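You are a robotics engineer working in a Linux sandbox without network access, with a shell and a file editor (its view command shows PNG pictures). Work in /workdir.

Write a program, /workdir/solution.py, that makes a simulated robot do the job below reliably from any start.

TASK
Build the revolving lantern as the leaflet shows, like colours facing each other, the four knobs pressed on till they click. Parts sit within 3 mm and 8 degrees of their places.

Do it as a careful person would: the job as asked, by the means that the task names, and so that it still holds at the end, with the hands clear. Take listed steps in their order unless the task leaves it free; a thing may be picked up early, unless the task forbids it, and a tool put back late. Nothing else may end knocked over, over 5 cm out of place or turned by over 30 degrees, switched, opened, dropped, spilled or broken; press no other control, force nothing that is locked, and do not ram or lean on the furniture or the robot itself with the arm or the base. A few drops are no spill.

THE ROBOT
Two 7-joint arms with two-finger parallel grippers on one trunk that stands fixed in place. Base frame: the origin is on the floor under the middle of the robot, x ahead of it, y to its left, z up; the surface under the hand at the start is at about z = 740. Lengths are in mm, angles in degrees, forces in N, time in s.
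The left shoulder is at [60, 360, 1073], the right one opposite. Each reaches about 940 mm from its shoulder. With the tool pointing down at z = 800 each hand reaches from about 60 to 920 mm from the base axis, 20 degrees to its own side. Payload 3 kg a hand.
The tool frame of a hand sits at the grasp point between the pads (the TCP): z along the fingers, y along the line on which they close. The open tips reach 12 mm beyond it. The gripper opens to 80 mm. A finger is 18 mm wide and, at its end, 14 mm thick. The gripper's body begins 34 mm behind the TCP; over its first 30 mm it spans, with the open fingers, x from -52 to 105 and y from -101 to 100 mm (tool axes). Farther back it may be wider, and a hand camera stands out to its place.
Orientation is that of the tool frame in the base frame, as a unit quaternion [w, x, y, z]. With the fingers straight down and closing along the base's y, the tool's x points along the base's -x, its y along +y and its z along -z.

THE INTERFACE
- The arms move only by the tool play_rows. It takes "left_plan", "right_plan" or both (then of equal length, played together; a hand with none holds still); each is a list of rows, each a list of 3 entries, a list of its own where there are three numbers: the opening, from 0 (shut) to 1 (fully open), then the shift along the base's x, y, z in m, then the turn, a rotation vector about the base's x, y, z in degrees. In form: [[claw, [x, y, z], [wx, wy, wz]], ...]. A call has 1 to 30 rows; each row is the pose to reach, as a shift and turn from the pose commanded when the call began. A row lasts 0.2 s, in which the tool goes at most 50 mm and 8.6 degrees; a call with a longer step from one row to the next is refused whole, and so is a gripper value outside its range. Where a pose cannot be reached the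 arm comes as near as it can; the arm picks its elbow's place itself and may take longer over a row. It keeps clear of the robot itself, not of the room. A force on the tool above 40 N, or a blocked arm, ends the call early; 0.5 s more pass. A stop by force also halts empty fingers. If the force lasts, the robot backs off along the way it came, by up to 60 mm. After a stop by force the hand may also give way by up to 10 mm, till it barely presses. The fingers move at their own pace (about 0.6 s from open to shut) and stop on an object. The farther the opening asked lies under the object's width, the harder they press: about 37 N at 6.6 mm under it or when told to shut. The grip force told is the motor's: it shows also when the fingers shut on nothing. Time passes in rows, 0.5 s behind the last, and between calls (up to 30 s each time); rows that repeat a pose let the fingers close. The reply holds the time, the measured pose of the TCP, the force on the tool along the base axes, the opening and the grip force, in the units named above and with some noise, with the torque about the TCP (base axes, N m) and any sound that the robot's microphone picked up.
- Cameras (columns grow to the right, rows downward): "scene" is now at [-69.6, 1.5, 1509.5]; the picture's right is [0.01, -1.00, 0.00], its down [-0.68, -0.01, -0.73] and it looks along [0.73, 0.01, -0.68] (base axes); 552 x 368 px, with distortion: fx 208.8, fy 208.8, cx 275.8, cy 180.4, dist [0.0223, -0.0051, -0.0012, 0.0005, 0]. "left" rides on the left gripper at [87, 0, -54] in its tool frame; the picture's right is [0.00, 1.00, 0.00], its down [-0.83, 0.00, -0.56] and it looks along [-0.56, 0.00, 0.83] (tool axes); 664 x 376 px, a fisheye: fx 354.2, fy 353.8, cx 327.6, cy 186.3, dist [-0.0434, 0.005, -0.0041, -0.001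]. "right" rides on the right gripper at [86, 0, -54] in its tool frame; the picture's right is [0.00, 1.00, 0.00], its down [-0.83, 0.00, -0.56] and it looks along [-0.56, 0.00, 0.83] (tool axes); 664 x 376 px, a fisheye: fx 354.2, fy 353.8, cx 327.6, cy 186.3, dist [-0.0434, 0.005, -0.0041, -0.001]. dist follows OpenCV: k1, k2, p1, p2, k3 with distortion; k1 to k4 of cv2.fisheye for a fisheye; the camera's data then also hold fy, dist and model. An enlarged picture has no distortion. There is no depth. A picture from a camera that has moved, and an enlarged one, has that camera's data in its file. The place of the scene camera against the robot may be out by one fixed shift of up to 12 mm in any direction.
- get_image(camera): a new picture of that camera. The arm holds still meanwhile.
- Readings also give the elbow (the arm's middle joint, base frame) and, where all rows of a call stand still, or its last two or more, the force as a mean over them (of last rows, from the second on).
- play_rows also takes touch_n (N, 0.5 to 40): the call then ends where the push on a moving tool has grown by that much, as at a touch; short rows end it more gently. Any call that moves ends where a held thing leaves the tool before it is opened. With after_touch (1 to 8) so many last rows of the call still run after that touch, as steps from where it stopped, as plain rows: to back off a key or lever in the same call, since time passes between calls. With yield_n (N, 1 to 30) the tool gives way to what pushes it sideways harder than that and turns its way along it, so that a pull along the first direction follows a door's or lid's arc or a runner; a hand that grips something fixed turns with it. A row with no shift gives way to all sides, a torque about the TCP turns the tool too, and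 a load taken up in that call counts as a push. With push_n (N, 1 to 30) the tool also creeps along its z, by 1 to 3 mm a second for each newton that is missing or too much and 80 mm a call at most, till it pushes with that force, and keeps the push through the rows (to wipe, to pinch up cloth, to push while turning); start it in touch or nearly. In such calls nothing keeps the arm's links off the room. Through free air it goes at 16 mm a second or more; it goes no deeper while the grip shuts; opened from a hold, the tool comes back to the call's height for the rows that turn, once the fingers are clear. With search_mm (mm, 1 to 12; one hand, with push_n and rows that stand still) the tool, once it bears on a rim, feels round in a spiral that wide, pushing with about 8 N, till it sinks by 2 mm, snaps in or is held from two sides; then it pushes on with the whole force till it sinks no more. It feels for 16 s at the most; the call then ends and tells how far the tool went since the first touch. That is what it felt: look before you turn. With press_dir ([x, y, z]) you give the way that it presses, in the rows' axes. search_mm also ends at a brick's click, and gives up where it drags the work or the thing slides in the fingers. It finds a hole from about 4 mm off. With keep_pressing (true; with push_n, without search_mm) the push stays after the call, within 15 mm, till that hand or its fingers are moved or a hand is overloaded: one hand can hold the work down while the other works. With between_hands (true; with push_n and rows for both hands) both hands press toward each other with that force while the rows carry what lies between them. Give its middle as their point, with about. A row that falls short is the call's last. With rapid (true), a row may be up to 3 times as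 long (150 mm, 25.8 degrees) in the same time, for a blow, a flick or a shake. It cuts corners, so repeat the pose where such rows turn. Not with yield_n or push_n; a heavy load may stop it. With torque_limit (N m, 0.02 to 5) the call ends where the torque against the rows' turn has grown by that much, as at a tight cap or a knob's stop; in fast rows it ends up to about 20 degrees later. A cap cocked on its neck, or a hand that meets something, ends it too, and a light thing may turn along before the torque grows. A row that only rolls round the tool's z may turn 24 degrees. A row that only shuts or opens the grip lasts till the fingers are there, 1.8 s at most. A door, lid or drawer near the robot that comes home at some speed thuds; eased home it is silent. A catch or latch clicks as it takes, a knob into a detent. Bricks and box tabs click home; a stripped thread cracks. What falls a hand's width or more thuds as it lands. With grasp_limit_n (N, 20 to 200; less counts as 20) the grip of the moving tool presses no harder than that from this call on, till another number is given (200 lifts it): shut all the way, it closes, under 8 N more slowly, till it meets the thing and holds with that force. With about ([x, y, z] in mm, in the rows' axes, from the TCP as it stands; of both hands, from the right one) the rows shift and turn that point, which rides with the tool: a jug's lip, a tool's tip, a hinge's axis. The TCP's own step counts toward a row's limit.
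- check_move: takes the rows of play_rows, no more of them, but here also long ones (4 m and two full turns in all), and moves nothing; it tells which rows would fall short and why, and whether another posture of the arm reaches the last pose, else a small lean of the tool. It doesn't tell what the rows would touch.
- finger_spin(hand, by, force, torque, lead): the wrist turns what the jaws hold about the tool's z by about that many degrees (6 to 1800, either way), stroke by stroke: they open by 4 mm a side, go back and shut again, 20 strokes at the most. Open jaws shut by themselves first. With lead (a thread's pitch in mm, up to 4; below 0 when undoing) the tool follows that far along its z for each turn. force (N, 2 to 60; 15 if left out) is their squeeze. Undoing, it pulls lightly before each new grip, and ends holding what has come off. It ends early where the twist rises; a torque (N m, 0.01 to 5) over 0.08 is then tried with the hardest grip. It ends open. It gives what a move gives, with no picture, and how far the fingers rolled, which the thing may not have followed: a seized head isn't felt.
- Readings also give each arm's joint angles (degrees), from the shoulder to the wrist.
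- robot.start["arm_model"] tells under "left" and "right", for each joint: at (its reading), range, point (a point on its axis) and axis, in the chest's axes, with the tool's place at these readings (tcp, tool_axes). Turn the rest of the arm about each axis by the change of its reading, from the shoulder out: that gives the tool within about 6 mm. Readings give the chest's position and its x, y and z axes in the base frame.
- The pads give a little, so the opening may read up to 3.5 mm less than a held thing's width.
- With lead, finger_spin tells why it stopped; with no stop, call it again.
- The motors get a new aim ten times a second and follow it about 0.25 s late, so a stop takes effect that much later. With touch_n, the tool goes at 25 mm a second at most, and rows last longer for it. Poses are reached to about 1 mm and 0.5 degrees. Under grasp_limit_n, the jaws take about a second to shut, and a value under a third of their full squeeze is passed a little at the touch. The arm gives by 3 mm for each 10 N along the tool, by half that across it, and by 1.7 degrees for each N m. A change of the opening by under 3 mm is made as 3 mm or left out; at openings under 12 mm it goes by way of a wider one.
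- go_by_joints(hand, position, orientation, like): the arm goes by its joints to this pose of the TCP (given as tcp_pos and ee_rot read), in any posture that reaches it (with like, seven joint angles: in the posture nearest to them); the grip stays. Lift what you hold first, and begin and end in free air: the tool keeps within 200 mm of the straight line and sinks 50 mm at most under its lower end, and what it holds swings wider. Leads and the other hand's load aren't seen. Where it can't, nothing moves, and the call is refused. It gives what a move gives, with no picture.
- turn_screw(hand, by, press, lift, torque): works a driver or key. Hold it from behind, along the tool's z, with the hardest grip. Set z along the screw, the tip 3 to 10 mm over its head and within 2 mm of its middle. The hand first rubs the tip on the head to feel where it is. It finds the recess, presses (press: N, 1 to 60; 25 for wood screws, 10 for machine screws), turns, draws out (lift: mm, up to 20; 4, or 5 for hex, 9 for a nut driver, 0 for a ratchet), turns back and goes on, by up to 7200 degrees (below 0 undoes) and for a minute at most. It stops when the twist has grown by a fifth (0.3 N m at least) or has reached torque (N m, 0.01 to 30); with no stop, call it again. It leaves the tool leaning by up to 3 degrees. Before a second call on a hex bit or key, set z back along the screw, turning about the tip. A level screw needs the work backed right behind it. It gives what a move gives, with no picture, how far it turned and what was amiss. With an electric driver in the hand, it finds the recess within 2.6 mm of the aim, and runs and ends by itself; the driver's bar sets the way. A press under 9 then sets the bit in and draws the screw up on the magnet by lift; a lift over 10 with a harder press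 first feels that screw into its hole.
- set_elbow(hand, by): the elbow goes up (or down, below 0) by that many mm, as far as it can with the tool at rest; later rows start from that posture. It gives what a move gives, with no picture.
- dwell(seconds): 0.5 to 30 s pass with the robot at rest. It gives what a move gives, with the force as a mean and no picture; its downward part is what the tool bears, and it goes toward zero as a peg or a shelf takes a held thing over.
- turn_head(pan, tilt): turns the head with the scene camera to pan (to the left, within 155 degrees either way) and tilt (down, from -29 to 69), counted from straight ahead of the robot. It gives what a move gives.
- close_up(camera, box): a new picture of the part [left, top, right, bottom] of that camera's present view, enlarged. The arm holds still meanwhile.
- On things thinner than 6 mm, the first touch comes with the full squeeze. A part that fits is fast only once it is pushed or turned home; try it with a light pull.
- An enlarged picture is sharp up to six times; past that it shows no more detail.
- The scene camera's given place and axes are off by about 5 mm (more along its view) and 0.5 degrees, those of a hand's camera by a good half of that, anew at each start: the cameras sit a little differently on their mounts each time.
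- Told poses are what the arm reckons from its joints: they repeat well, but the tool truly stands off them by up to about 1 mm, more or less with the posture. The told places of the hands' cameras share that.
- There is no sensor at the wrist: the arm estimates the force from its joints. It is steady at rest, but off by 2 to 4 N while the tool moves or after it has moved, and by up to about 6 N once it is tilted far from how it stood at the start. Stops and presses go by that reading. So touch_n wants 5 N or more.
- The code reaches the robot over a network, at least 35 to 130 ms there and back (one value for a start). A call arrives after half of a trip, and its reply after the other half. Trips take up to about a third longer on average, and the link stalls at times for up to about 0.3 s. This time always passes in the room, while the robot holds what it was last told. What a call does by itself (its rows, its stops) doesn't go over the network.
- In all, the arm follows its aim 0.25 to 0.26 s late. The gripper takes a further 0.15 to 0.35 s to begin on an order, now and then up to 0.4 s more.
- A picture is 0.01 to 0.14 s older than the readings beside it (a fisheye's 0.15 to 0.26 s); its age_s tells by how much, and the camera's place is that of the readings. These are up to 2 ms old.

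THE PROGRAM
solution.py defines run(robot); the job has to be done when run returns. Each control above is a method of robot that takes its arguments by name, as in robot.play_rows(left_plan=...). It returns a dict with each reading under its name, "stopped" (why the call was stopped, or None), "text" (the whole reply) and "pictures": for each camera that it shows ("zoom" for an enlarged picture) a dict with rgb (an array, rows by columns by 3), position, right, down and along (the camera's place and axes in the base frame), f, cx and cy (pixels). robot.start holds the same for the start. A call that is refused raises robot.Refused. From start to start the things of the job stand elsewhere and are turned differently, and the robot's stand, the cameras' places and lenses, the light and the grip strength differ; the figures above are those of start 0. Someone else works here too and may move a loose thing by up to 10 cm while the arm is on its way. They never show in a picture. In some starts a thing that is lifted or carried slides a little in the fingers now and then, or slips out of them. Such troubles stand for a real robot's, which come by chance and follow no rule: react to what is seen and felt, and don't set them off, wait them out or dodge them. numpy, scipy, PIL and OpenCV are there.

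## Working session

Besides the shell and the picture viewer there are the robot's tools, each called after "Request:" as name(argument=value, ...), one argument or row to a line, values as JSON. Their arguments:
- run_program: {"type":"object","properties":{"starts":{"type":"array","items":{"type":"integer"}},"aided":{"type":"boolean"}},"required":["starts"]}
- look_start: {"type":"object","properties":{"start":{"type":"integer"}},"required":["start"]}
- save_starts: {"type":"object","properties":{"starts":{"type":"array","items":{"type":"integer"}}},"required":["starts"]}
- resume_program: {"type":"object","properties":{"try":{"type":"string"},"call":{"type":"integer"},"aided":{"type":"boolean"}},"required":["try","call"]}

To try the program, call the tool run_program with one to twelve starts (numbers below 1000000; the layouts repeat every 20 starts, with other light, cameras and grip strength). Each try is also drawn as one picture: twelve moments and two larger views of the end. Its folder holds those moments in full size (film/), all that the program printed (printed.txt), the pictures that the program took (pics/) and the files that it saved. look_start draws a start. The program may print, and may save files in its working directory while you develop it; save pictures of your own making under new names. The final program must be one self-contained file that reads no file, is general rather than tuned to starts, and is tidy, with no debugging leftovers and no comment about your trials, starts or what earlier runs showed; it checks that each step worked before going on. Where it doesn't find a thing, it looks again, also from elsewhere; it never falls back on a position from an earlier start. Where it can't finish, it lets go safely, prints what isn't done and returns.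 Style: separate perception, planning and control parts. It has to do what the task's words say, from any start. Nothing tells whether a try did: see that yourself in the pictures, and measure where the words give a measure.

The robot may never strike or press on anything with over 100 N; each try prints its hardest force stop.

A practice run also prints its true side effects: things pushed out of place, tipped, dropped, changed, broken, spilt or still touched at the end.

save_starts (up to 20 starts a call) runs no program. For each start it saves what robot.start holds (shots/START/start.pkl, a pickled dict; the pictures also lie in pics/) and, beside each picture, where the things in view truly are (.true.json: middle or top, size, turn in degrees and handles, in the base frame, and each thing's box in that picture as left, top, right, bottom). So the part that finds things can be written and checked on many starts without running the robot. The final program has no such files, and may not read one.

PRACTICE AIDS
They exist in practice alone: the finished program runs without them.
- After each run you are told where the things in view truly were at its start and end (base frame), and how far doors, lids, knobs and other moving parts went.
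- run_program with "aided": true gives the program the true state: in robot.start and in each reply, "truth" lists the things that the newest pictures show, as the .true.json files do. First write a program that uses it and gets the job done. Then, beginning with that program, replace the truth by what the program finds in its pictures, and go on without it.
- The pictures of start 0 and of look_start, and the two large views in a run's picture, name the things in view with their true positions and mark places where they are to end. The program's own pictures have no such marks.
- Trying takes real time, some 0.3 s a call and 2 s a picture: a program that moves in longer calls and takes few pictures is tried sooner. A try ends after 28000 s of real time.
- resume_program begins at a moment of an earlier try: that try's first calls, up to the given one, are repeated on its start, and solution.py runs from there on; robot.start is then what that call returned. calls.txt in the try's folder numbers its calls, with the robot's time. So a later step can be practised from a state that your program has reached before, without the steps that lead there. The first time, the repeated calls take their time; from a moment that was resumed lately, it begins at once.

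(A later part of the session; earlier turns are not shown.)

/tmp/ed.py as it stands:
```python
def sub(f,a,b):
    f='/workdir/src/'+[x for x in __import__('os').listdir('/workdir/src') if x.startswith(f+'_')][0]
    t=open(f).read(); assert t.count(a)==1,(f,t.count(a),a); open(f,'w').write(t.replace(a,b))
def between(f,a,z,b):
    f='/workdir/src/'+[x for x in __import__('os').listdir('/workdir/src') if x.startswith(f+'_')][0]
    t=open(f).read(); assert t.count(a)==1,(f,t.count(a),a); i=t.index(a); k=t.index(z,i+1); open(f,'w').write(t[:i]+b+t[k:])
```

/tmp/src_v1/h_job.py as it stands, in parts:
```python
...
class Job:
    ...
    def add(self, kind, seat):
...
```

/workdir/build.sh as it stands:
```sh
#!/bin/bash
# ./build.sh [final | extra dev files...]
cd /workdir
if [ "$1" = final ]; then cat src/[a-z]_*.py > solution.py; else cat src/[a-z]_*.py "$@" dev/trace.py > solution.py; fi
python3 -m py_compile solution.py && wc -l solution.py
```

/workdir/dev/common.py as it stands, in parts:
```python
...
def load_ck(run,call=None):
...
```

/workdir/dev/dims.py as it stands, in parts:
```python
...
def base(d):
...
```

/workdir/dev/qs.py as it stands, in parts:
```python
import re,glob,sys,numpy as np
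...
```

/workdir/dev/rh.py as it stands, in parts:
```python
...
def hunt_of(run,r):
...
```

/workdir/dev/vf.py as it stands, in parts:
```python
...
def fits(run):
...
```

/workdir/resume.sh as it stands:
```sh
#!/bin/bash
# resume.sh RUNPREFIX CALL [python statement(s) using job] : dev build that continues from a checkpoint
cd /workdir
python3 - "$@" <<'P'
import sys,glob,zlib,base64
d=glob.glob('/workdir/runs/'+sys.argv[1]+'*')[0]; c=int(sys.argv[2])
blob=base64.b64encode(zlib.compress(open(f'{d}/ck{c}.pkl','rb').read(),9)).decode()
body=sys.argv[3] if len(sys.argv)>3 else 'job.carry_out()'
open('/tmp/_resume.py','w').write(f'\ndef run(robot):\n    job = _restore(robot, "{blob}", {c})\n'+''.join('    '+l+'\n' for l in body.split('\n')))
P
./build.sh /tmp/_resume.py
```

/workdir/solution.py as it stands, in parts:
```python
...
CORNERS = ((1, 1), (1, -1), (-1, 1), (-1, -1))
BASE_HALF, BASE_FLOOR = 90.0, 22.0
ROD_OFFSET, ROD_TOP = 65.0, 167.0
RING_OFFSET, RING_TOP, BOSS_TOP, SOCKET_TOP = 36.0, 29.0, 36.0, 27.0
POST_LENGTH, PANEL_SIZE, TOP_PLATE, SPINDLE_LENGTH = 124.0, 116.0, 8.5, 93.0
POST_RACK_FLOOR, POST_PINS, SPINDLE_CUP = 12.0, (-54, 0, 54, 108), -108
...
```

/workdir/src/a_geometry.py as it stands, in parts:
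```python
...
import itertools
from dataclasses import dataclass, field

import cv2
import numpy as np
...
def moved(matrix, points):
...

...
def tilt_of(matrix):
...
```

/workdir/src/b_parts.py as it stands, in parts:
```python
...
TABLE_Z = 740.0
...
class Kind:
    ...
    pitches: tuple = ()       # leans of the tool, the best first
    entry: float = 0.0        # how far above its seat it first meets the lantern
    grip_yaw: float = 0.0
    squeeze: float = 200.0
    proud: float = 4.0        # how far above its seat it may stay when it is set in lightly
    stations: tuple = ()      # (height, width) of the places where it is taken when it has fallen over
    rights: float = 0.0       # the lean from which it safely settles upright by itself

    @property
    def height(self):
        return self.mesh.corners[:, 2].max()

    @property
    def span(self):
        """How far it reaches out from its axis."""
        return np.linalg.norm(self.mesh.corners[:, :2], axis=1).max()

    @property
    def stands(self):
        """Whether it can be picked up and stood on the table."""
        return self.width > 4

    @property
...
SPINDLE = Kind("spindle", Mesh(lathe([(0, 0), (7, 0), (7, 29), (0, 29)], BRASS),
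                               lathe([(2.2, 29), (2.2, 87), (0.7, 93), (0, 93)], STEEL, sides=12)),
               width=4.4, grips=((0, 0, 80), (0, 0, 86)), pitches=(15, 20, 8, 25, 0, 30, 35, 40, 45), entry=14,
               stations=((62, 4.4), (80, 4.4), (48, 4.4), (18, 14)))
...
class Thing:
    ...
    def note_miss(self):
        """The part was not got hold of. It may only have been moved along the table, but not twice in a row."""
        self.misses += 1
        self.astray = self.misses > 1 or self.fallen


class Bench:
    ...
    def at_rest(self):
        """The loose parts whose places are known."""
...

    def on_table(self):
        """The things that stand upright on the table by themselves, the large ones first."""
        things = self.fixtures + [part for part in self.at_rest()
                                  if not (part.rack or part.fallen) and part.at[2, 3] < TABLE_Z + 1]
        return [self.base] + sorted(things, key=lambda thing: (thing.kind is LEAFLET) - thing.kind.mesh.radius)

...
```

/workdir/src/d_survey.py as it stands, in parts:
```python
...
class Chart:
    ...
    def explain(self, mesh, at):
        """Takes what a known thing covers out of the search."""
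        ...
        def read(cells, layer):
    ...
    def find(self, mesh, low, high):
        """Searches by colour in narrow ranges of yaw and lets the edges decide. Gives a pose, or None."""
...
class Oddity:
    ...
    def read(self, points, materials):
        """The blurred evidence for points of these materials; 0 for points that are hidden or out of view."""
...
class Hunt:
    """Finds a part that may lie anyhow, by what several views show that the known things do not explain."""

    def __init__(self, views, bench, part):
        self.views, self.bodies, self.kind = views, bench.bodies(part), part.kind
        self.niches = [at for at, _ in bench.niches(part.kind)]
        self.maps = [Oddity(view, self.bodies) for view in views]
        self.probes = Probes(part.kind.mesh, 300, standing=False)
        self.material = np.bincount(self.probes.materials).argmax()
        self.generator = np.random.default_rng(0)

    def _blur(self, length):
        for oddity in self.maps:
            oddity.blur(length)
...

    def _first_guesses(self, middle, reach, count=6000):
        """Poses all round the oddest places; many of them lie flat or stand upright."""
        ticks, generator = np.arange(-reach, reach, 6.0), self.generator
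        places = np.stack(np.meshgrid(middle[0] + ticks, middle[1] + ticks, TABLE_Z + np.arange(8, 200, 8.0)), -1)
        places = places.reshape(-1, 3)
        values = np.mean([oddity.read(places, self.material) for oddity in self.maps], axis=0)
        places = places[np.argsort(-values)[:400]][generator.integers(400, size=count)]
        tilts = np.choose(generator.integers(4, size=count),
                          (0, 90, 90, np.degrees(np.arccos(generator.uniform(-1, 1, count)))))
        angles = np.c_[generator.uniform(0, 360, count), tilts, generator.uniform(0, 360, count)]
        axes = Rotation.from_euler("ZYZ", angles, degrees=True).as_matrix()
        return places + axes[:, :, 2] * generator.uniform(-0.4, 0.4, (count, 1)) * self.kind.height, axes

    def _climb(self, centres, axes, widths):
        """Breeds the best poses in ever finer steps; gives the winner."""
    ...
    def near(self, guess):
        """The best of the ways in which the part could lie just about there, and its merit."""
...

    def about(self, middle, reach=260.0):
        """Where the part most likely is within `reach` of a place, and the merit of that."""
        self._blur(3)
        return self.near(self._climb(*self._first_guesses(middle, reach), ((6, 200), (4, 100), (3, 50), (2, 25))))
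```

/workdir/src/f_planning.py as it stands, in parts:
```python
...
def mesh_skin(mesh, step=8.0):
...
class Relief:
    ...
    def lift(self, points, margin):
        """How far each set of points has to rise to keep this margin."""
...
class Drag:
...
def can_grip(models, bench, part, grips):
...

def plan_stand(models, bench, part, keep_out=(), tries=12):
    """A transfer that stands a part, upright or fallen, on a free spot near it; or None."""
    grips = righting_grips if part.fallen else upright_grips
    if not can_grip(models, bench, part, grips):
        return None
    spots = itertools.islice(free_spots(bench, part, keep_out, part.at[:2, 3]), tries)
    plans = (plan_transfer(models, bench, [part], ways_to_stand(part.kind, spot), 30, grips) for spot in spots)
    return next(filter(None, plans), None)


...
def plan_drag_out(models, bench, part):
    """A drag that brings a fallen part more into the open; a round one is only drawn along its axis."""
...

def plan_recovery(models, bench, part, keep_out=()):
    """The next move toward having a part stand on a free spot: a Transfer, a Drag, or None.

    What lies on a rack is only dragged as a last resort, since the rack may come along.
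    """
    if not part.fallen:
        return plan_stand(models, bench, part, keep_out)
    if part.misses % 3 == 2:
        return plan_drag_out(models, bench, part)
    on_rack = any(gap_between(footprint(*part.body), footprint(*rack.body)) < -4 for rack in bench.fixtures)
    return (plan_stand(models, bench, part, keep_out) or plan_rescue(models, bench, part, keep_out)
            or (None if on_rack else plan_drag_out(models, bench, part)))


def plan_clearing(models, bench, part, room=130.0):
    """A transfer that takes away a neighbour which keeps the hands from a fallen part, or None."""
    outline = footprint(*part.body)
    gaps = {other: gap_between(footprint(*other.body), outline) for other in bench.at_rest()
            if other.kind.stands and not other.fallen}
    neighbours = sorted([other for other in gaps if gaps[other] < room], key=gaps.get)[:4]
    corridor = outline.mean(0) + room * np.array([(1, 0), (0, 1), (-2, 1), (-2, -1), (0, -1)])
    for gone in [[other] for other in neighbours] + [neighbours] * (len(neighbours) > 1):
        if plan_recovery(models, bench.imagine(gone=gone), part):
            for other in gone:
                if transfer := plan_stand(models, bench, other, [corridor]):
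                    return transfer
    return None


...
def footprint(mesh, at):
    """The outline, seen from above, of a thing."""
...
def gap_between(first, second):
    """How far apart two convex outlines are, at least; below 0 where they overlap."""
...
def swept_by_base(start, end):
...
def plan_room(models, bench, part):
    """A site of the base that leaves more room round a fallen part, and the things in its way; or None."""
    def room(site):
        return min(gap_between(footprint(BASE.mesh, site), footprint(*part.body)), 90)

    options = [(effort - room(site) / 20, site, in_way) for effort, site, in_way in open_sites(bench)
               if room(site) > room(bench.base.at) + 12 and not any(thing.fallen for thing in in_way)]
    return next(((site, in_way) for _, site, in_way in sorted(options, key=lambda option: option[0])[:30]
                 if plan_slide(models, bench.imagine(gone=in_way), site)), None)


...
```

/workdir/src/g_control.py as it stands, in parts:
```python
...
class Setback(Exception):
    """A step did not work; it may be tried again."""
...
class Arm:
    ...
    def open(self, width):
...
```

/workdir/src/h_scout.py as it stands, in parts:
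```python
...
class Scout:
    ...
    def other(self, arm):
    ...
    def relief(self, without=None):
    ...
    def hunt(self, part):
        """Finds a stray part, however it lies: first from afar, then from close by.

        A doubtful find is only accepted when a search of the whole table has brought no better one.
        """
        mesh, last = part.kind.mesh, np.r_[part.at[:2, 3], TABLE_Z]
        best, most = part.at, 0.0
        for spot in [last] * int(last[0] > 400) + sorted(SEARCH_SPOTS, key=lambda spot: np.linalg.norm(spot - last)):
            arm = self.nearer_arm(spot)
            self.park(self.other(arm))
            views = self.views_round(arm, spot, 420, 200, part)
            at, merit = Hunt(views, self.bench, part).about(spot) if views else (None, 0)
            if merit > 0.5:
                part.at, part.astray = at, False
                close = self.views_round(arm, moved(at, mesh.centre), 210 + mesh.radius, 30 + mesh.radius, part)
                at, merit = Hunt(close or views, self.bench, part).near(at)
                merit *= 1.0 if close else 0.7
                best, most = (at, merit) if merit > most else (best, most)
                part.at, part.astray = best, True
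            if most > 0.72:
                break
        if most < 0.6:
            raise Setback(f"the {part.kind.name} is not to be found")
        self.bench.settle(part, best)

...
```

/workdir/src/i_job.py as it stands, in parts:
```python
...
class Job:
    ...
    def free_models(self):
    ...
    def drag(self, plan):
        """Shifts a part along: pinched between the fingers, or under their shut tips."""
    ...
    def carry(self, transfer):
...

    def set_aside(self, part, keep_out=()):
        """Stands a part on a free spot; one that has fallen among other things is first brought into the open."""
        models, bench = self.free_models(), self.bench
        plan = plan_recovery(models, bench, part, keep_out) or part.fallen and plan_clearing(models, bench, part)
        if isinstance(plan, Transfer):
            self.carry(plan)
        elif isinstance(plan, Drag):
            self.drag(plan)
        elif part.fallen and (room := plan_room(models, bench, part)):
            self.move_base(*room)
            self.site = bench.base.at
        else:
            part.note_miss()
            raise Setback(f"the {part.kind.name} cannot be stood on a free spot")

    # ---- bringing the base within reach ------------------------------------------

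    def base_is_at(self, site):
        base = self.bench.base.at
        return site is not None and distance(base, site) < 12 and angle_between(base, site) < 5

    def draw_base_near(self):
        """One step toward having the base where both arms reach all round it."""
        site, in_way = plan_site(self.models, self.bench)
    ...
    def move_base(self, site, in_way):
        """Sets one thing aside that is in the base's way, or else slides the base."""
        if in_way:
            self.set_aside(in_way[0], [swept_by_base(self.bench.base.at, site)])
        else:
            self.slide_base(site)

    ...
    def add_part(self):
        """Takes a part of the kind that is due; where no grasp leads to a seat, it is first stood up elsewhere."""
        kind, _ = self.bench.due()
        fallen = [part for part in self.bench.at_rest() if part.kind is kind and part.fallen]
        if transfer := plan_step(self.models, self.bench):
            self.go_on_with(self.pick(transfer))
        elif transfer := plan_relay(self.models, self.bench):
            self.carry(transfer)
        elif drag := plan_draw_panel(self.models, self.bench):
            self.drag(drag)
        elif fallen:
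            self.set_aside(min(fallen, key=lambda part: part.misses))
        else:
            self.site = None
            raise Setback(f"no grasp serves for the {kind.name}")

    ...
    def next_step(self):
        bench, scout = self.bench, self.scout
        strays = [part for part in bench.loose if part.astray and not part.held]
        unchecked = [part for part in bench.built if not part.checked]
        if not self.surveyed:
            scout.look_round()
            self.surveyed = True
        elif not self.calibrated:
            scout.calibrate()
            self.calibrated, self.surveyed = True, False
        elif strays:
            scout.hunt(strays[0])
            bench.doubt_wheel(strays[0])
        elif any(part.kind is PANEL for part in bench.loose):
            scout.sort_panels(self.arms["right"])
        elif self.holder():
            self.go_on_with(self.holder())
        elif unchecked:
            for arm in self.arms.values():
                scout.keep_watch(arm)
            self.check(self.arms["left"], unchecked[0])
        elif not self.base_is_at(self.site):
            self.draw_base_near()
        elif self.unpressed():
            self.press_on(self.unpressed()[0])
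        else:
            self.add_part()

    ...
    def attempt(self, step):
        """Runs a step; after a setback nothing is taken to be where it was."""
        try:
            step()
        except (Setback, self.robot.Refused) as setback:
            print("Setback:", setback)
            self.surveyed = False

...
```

View /tmp/m.png

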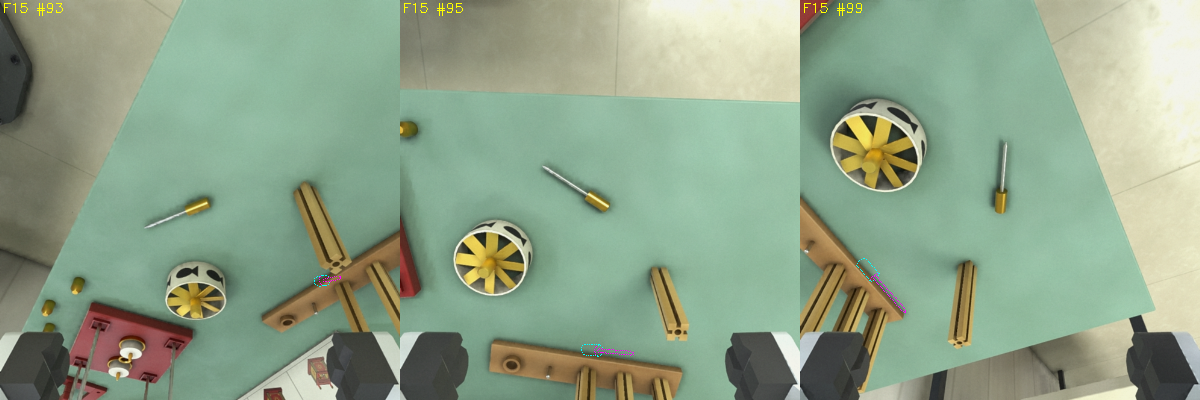

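```bash
cd /workdir
python3 - <<'E'
exec(open('/tmp/ed.py').read())
between('f','def plan_recovery(','def plan_clearing(','''def plan_recovery(models, bench, part, keep_out=()):
    """The next move toward having a part stand on a free spot: a Transfer, a Drag, or None.

    What lies on a rack is not dragged, since the rack would come along.
    """
    on_rack = any(gap_between(footprint(*part.body), footprint(*rack.body)) < -4 for rack in bench.fixtures)
    lifts = [partial(planner, keep_out=keep_out) for planner in [plan_stand] + [plan_rescue] * part.fallen]
    drags = [plan_drag_out] * (part.fallen and not on_rack)
    planners = drags + lifts if part.misses % 3 == 2 else lifts + drags
    return next(filter(None, (planner(models, bench, part) for planner in planners)), None)


''')
sub('f','''keeps the hands from a fallen part, or None."""''','''keeps the hands from a part, or None."""''')
sub('f','''            if other.kind.stands and not other.fallen}''','''            if other is not part and other.kind.stands and not other.fallen}''')
sub('f','''leaves more room round a fallen part, and''','''leaves more room round a part, and''')
sub('f','''               if room(site) > room(bench.base.at) + 12 and not any(thing.fallen for thing in in_way)]''',
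'''               if room(site) > room(bench.base.at) + 12 and not any(thing.fallen or thing is part for thing in in_way)]''')
sub('a','''from dataclasses import dataclass, field
''','''from dataclasses import dataclass, field
from functools import partial
''')
between('i','    def set_aside(','    # ---- bringing the base','''    def shift(self, part, plan):
        """Carries out a transfer or a drag that is meant to get this part out into the open."""
        if isinstance(plan, Transfer):
            self.carry(plan)
        elif isinstance(plan, Drag):
            self.drag(plan)
        else:
            part.note_miss()
            raise Setback(f"the {part.kind.name} cannot be stood on a free spot")

    def recover(self, part):
        """One step toward having a fallen or hemmed-in part stand in the open."""
        models, bench = self.models, self.bench
        plan = plan_recovery(models, bench, part) or plan_clearing(models, bench, part)
        if not plan and (room := plan_room(models, bench, part)):
            self.move_base(*room)
            self.site = bench.base.at
        else:
            self.shift(part, plan or (part.fallen and plan_drag_out(models, bench, part)))

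''')
sub('i','''            self.set_aside(in_way[0], [swept_by_base(self.bench.base.at, site)])''',
'''            swept = swept_by_base(self.bench.base.at, site)
            self.shift(in_way[0], plan_recovery(self.free_models(), self.bench, in_way[0], [swept]))''')
sub('i','''        fallen = [part for part in self.bench.at_rest() if part.kind is kind and part.fallen]
''','')
sub('i','''        elif fallen:
            self.set_aside(min(fallen, key=lambda part: part.misses))''','''        elif awkward := awkward_parts(self.models, self.bench, kind):
            self.recover(min(awkward, key=lambda part: part.misses))''')
sub('f','''def plan_stand(models''','''def awkward_parts(models, bench, kind):
    """The parts of this kind, outside the racks, that have fallen over or that no hand can take where they stand."""
    return [part for part in bench.at_rest() if part.kind is kind and not part.rack
            and (part.fallen or not can_grip(models, bench, part, upright_grips))]


def plan_stand(models''')
sub('i','''        strays = [part for part in bench.loose if part.astray and not part.held]
''','''        strays = bench.strays()
''')
sub('i','''        """Runs a step; after a setback nothing is taken to be where it was."""
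        try:
            step()
''','''        """Runs a step; after a setback, or when a part has gone astray, nothing is taken to be where it was."""
        strays = self.bench.strays()
        try:
            step()
            self.surveyed &= set(self.bench.strays()) <= set(strays)
''')
sub('b','''    def on_table(self):
        """The things that stand upright on the table by themselves, the large ones first."""
        things = self.fixtures + [part for part in self.at_rest()
                                  if not (part.rack or part.fallen) and part.at[2, 3] < TABLE_Z + 1]
''','''    def strays(self):
        return [part for part in self.loose if part.astray and not part.held]

    def on_table(self):
        """The things that stand upright on the table by themselves, the large ones first."""
        things = self.fixtures + [part for part in self.at_rest() if not (part.rack or part.fallen or part.perched)]
''')
sub('b','''    @property
    def top(self):''','''    @property
    def perched(self):
        """Whether it stands on something other than the table or its rack."""
        return not self.rack and self.at[2, 3] > TABLE_Z + 1

    @property
    def top(self):''')
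sub('b','''        self.astray = self.misses > 1 or self.fallen''','''        self.astray = self.misses > 1 or self.fallen or self.perched''')
sub('d','''    def _first_guesses(self, middle, reach, count=6000):
        """Poses all round the oddest places; many of them lie flat or stand upright."""''','''    def _first_guesses(self, middle, reach, shunned, count=6000):
        """Poses all round the oddest places that are not near a shunned one; many lie flat or stand upright."""''')
sub('d','''        places = places.reshape(-1, 3)
        values''','''        places = places.reshape(-1, 3)
        for spot in shunned:
            places = places[np.linalg.norm((places - spot)[:, :2], axis=1) > 70]
        values''')
t=open('/workdir/src/d_survey.py').read(); i=t.index('    def about(self')
open('/workdir/src/d_survey.py','w').write(t[:i]+'''    def about(self, middle):
        """Where the part most likely is round a place, and the merit of that. Each try shuns the earlier finds."""
        finds = []
        for reach in (260, 130, 260):
            self._blur(3)
            guesses = self._first_guesses(middle, reach, [moved(at, self.kind.mesh.centre) for at, _ in finds])
            finds.append(self.near(self._climb(*guesses, ((6, 200), (4, 100), (3, 50), (2, 25)))))
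            if finds[-1][1] > self.CONVINCING:
                break
        return max(finds, key=lambda find: find[1])
''')
sub('d','''that the known things do not explain."""

    def __init__(self, views, bench, part):''','''that the known things do not explain."""

    CONVINCING = 0.72

    def __init__(self, views, bench, part):''')
sub('h','''                merit *= 1.0 if close else 0.7
''','''                afloat = self.relief(without=part).lift(moved(at, mesh_skin(mesh)), 4.5) < -6
                merit *= 1.0 if close and not afloat else 0.7
''')
sub('h','most > 0.72','most > Hunt.CONVINCING')
E
grep -n "def fallen" -A3 src/b_parts.py; grep -n "def tilt_of" -A3 src/a_geometry.py; grep -n "set_aside" src/*.py dev/*.py | cut -c1-100
cat > /tmp/t2.py <<'E'
exec(open('/workdir/dev/rh.py').read().split("if __name__=='__main__':\n    run")[0])
run='/workdir/runs/035_start21'; F=fits(run)
h=hunt_of(run,F[15]); t=time.time(); at,m=h.about(np.array([643.,380,740])); print(moved(at,SPINDLE.mesh.centre),m,time.time()-t)
E
OMP_NUM_THREADS=1 python3 /tmp/t2.py
```

```text
219:    def fallen(self):
220-        return tilt_of(self.at) > 8
221-
222-    @property
76:def tilt_of(matrix):
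77-    return np.degrees(np.arccos(np.clip(matrix[2, 2], -1, 1)))
78-
79-
[623.34 348.14 747.23] 1.1114413555553555 3.3472366333007812
```

```bash
cd /workdir && python3 - <<'E'
exec(open('/tmp/ed.py').read())
sub('b','return tilt_of(self.at) > 8','return bool(tilt_of(self.at) > 8)')
E
cat > /tmp/t1.py <<'E'
exec(open('/workdir/dev/common.py').read())
job=load_ck('033_start21',162); b=job.bench; M=job.models
p=[x for x in b.loose if x.kind is SPINDLE][0]; p.astray=False
for k in range(4):
    t=time.time(); plan=plan_recovery(M,b,p) or plan_clearing(M,b,p)
    print(type(plan).__name__, plan and (plan.part.kind.name, plan.part.at[:3,3], plan.place.part[:3,3], plan.ease), time.time()-t)
    if not plan or plan.part is p: break
    plan.part.at, plan.part.rack = plan.place.part, None
E
OMP_NUM_THREADS=1 python3 /tmp/t1.py; ./resume.sh 033_start21 162 'for _ in range(26):
    if len(job.bench.built) < 3: job.attempt(job.next_step)
job.wind_up()'
```

```text
Transfer ('post', array([868.41, 293.91, 752.  ]), array([740.  , 460.  , 740.05]), np.float64(0.5691122361021643)) 84.59015583992004
Transfer ('post', array([862.51, 347.59, 752.  ]), array([740.  , 520.  , 740.05]), np.float64(0.5684492892477356)) 81.14537858963013
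Transfer ('spindle', array([874.46, 237.57, 769.4 ]), array([706.5, 380. , 747. ]), np.float64(0.3223589484831429)) 23.039512157440186
2858 solution.py
```

Request:
resume_program(
  try="033_start21",
  call=162,
)

```text
start 21: the program ran to its end; ended at 690 s after 142 calls; force stops 0; side effects: none; picture: runs/036_start21/film.png
truly, at the start (base frame, mm): lantern base middle [721.0, 43.0, 824.0], turned -85.0 degrees; lantern post middle [851.0, 455.0, 814.0], turned -84.0 degrees; lantern panel middle [874.0, -198.0, 808.0], turned -30.0 degrees; lantern post middle [857.0, 401.0, 814.0], turned -84.0 degrees; lantern panel middle [848.0, -243.0, 808.0], turned -30.0 degrees; lantern post middle [863.0, 347.0, 814.0], turned -84.0 degrees; lantern panel middle [826.0, -282.0, 808.0], turned -30.0 degrees; lantern post middle [869.0, 294.0, 814.0], turned -84.0 degrees; lantern panel middle [800.0, -326.0, 808.0], turned -30.0 degrees; tea light middle [631.0, 203.0, 757.0], turned -89.0 degrees; tea light middle [619.0, 293.0, 757.0], turned -83.0 degrees; lantern spindle middle [875.0, 240.0, 798.0], turned -84.0 degrees; shadow wheel middle [721.0, 248.0, 771.0], turned -99.0 degrees; lantern top middle [644.0, -218.0, 762.0], turned -97.0 degrees; lantern knob middle [563.0, 157.0, 751.0], turned -97.0 degrees; lantern knob middle [576.0, 84.0, 751.0], turned -80.0 degrees
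truly, at the end (base frame, mm): lantern base middle [694.0, 42.0, 824.0], turned -84.0 degrees; lantern post middle [851.0, 455.0, 814.0], turned -84.0 degrees; lantern panel middle [874.0, -198.0, 808.0], turned -30.0 degrees; lantern post middle [857.0, 401.0, 814.0], turned -84.0 degrees; lantern panel middle [848.0, -243.0, 808.0], turned -30.0 degrees; lantern post middle [742.0, 519.0, 802.0], turned -90.0 degrees; lantern panel middle [826.0, -282.0, 808.0], turned -30.0 degrees; lantern post middle [742.0, 459.0, 802.0], turned -90.0 degrees; lantern panel middle [800.0, -326.0, 808.0], turned -30.0 degrees; tea light middle [699.0, 7.0, 779.0], turned 157.0 degrees; tea light middle [691.0, 78.0, 779.0], turned 13.0 degrees; lantern spindle middle [695.0, 43.0, 808.0], turned -141.0 degrees; shadow wheel middle [721.0, 248.0, 771.0], turned -99.0 degrees; lantern top middle [644.0, -218.0, 762.0], turned -97.0 degrees; lantern knob middle [563.0, 157.0, 751.0], turned -97.0 degrees; lantern knob middle [541.0, 80.0, 751.0], turned -80.0 degrees
Not done: put in a shadow wheel; put in a post; put in a post; put in a post; put in a post; put in a red panel; put in a red panel; put in a yellow panel; put in a yellow panel; put in a top; put in a knob; put in a knob; put in a knob; put in a knob
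calls 142 cpu 207 wall 541
```

```bash
cd /workdir; grep -c "go_by_joints" runs/036_start21/log.txt; python3 dev/qs.py 036 | head -12; ./build.sh final && awk 'length>120{print FILENAME": "FNR": "length}' src/*.py; python3 -m pyflakes solution.py 2>&1 | head; python3 - <<'E'
import ast,re,collections
t=open('/workdir/solution.py').read(); T=ast.parse(t)
names=set()
for n in ast.walk(T):
    if isinstance(n,(ast.FunctionDef,ast.ClassDef)): names.add(n.name)
for n in T.body:
    if isinstance(n,ast.Assign):
        for x in ast.walk(n.targets[0]):
            if isinstance(x,ast.Name): names.add(x.id)
print('unused:',[n for n in sorted(names) if len(re.findall(r'\b'+n+r'\b',t))<2 and not n.startswith('__')])
E
grep -n "open(\|pickle\|start [0-9]\|trial\|debug\|print(" solution.py | cut -c1-140
```

```text
1
104
[[-16. -29. -34.  62. -72. -19. -94.]
 [-16. -29. -34.  62. -72. -19. -93.]
 [-16. -27. -33.  63. -72. -19. -80.]
 [-15. -26. -24.  65. -64.  -1. -71.]
 [  3.  30.  -2. 111.   2.  36. -12.]
 [ 33.  52.  13. 143.  17.  69.  63.]
 [ 39.  67.  14. 144.  30.  86.  76.]
 [ 39.  67.  16. 150.  33.  86.  76.]
 [ 39.  67.  16. 151.  33.  86.  76.]]
q6<12 1
   ('036_start21', 'pick left spindle p28') 7 q6min -19.0 q5 16.0 20.0
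2735 solution.py
python3.13: No module named pyflakes
unused: ['BASE_HALF', 'SPINDLE_LENGTH', 'run']
1635:    relief, now = Relief(bench.bodies(without=part)), footprint(*part.body)
1636:    others = [footprint(*thing.body) for thing in [bench.base] + bench.fixtures + bench.at_rest()
1651:    base, others = footprint(*bench.base.body), [footprint(*body) for body in bench.surroundings(part)]
1654:        outline = footprint(part.kind.mesh, shifted(part.at, shift))
1661:    shifts = [shift for shift in shifts if footprint(*part.body)[:, 0].min() + shift[0] > 500]
1670:    on_rack = any(gap_between(footprint(*part.body), footprint(*rack.body)) < -4 for rack in bench.fixtures)
1679:    outline = footprint(*part.body)
1680:    gaps = {other: gap_between(footprint(*other.body), outline) for other in bench.at_rest()
1801:def footprint(mesh, at):
1815:    corners = np.concatenate([footprint(BASE.mesh, blend(start, end, share)) for share in (0, 0.5, 1)])
1873:    outlines = {thing: footprint(*thing.body) for thing in bench.fixtures + bench.at_rest()}
1874:    gaps_now = {thing: gap_between(footprint(*bench.base.body), outline) for thing, outline in outlines.items()}
1879:            swept, final = swept_by_base(now, site), footprint(BASE.mesh, site)
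1900:    return max(tried, key=lambda trial: trial[0], default=options[0])[1:]
1906:        return min(gap_between(footprint(BASE.mesh, site), footprint(*part.body)), 90)
1950:    outlines = [footprint(*body) for body in bench.bodies(part)] + list(keep_out)
1954:        outline = footprint(part.kind.mesh, spot)
2055:            self.open(self.opening)
2143:    def open(self, width):
2493:        arm.open(arm.opening)
2557:        arm.open(arm.opening)
2714:            print("Setback:", setback)
2723:        print("Not done: " + "; ".join(self.left_to_do()) if self.left_to_do() else "The lantern is built.")
```

```bash
cd /workdir && python3 - <<'E'
exec(open('/tmp/ed.py').read())
sub('b','BASE_HALF, BASE_FLOOR = 90.0, 22.0','BASE_FLOOR = 22.0')
sub('b','POST_LENGTH, PANEL_SIZE, TOP_PLATE, SPINDLE_LENGTH = 124.0, 116.0, 8.5, 93.0','POST_LENGTH, PANEL_SIZE, TOP_PLATE = 124.0, 116.0, 8.5')
E
./build.sh final && mkdir -p keep && cp solution.py keep/final_037.py && cp -r src keep/src_037
```

```text
2735 solution.py
```

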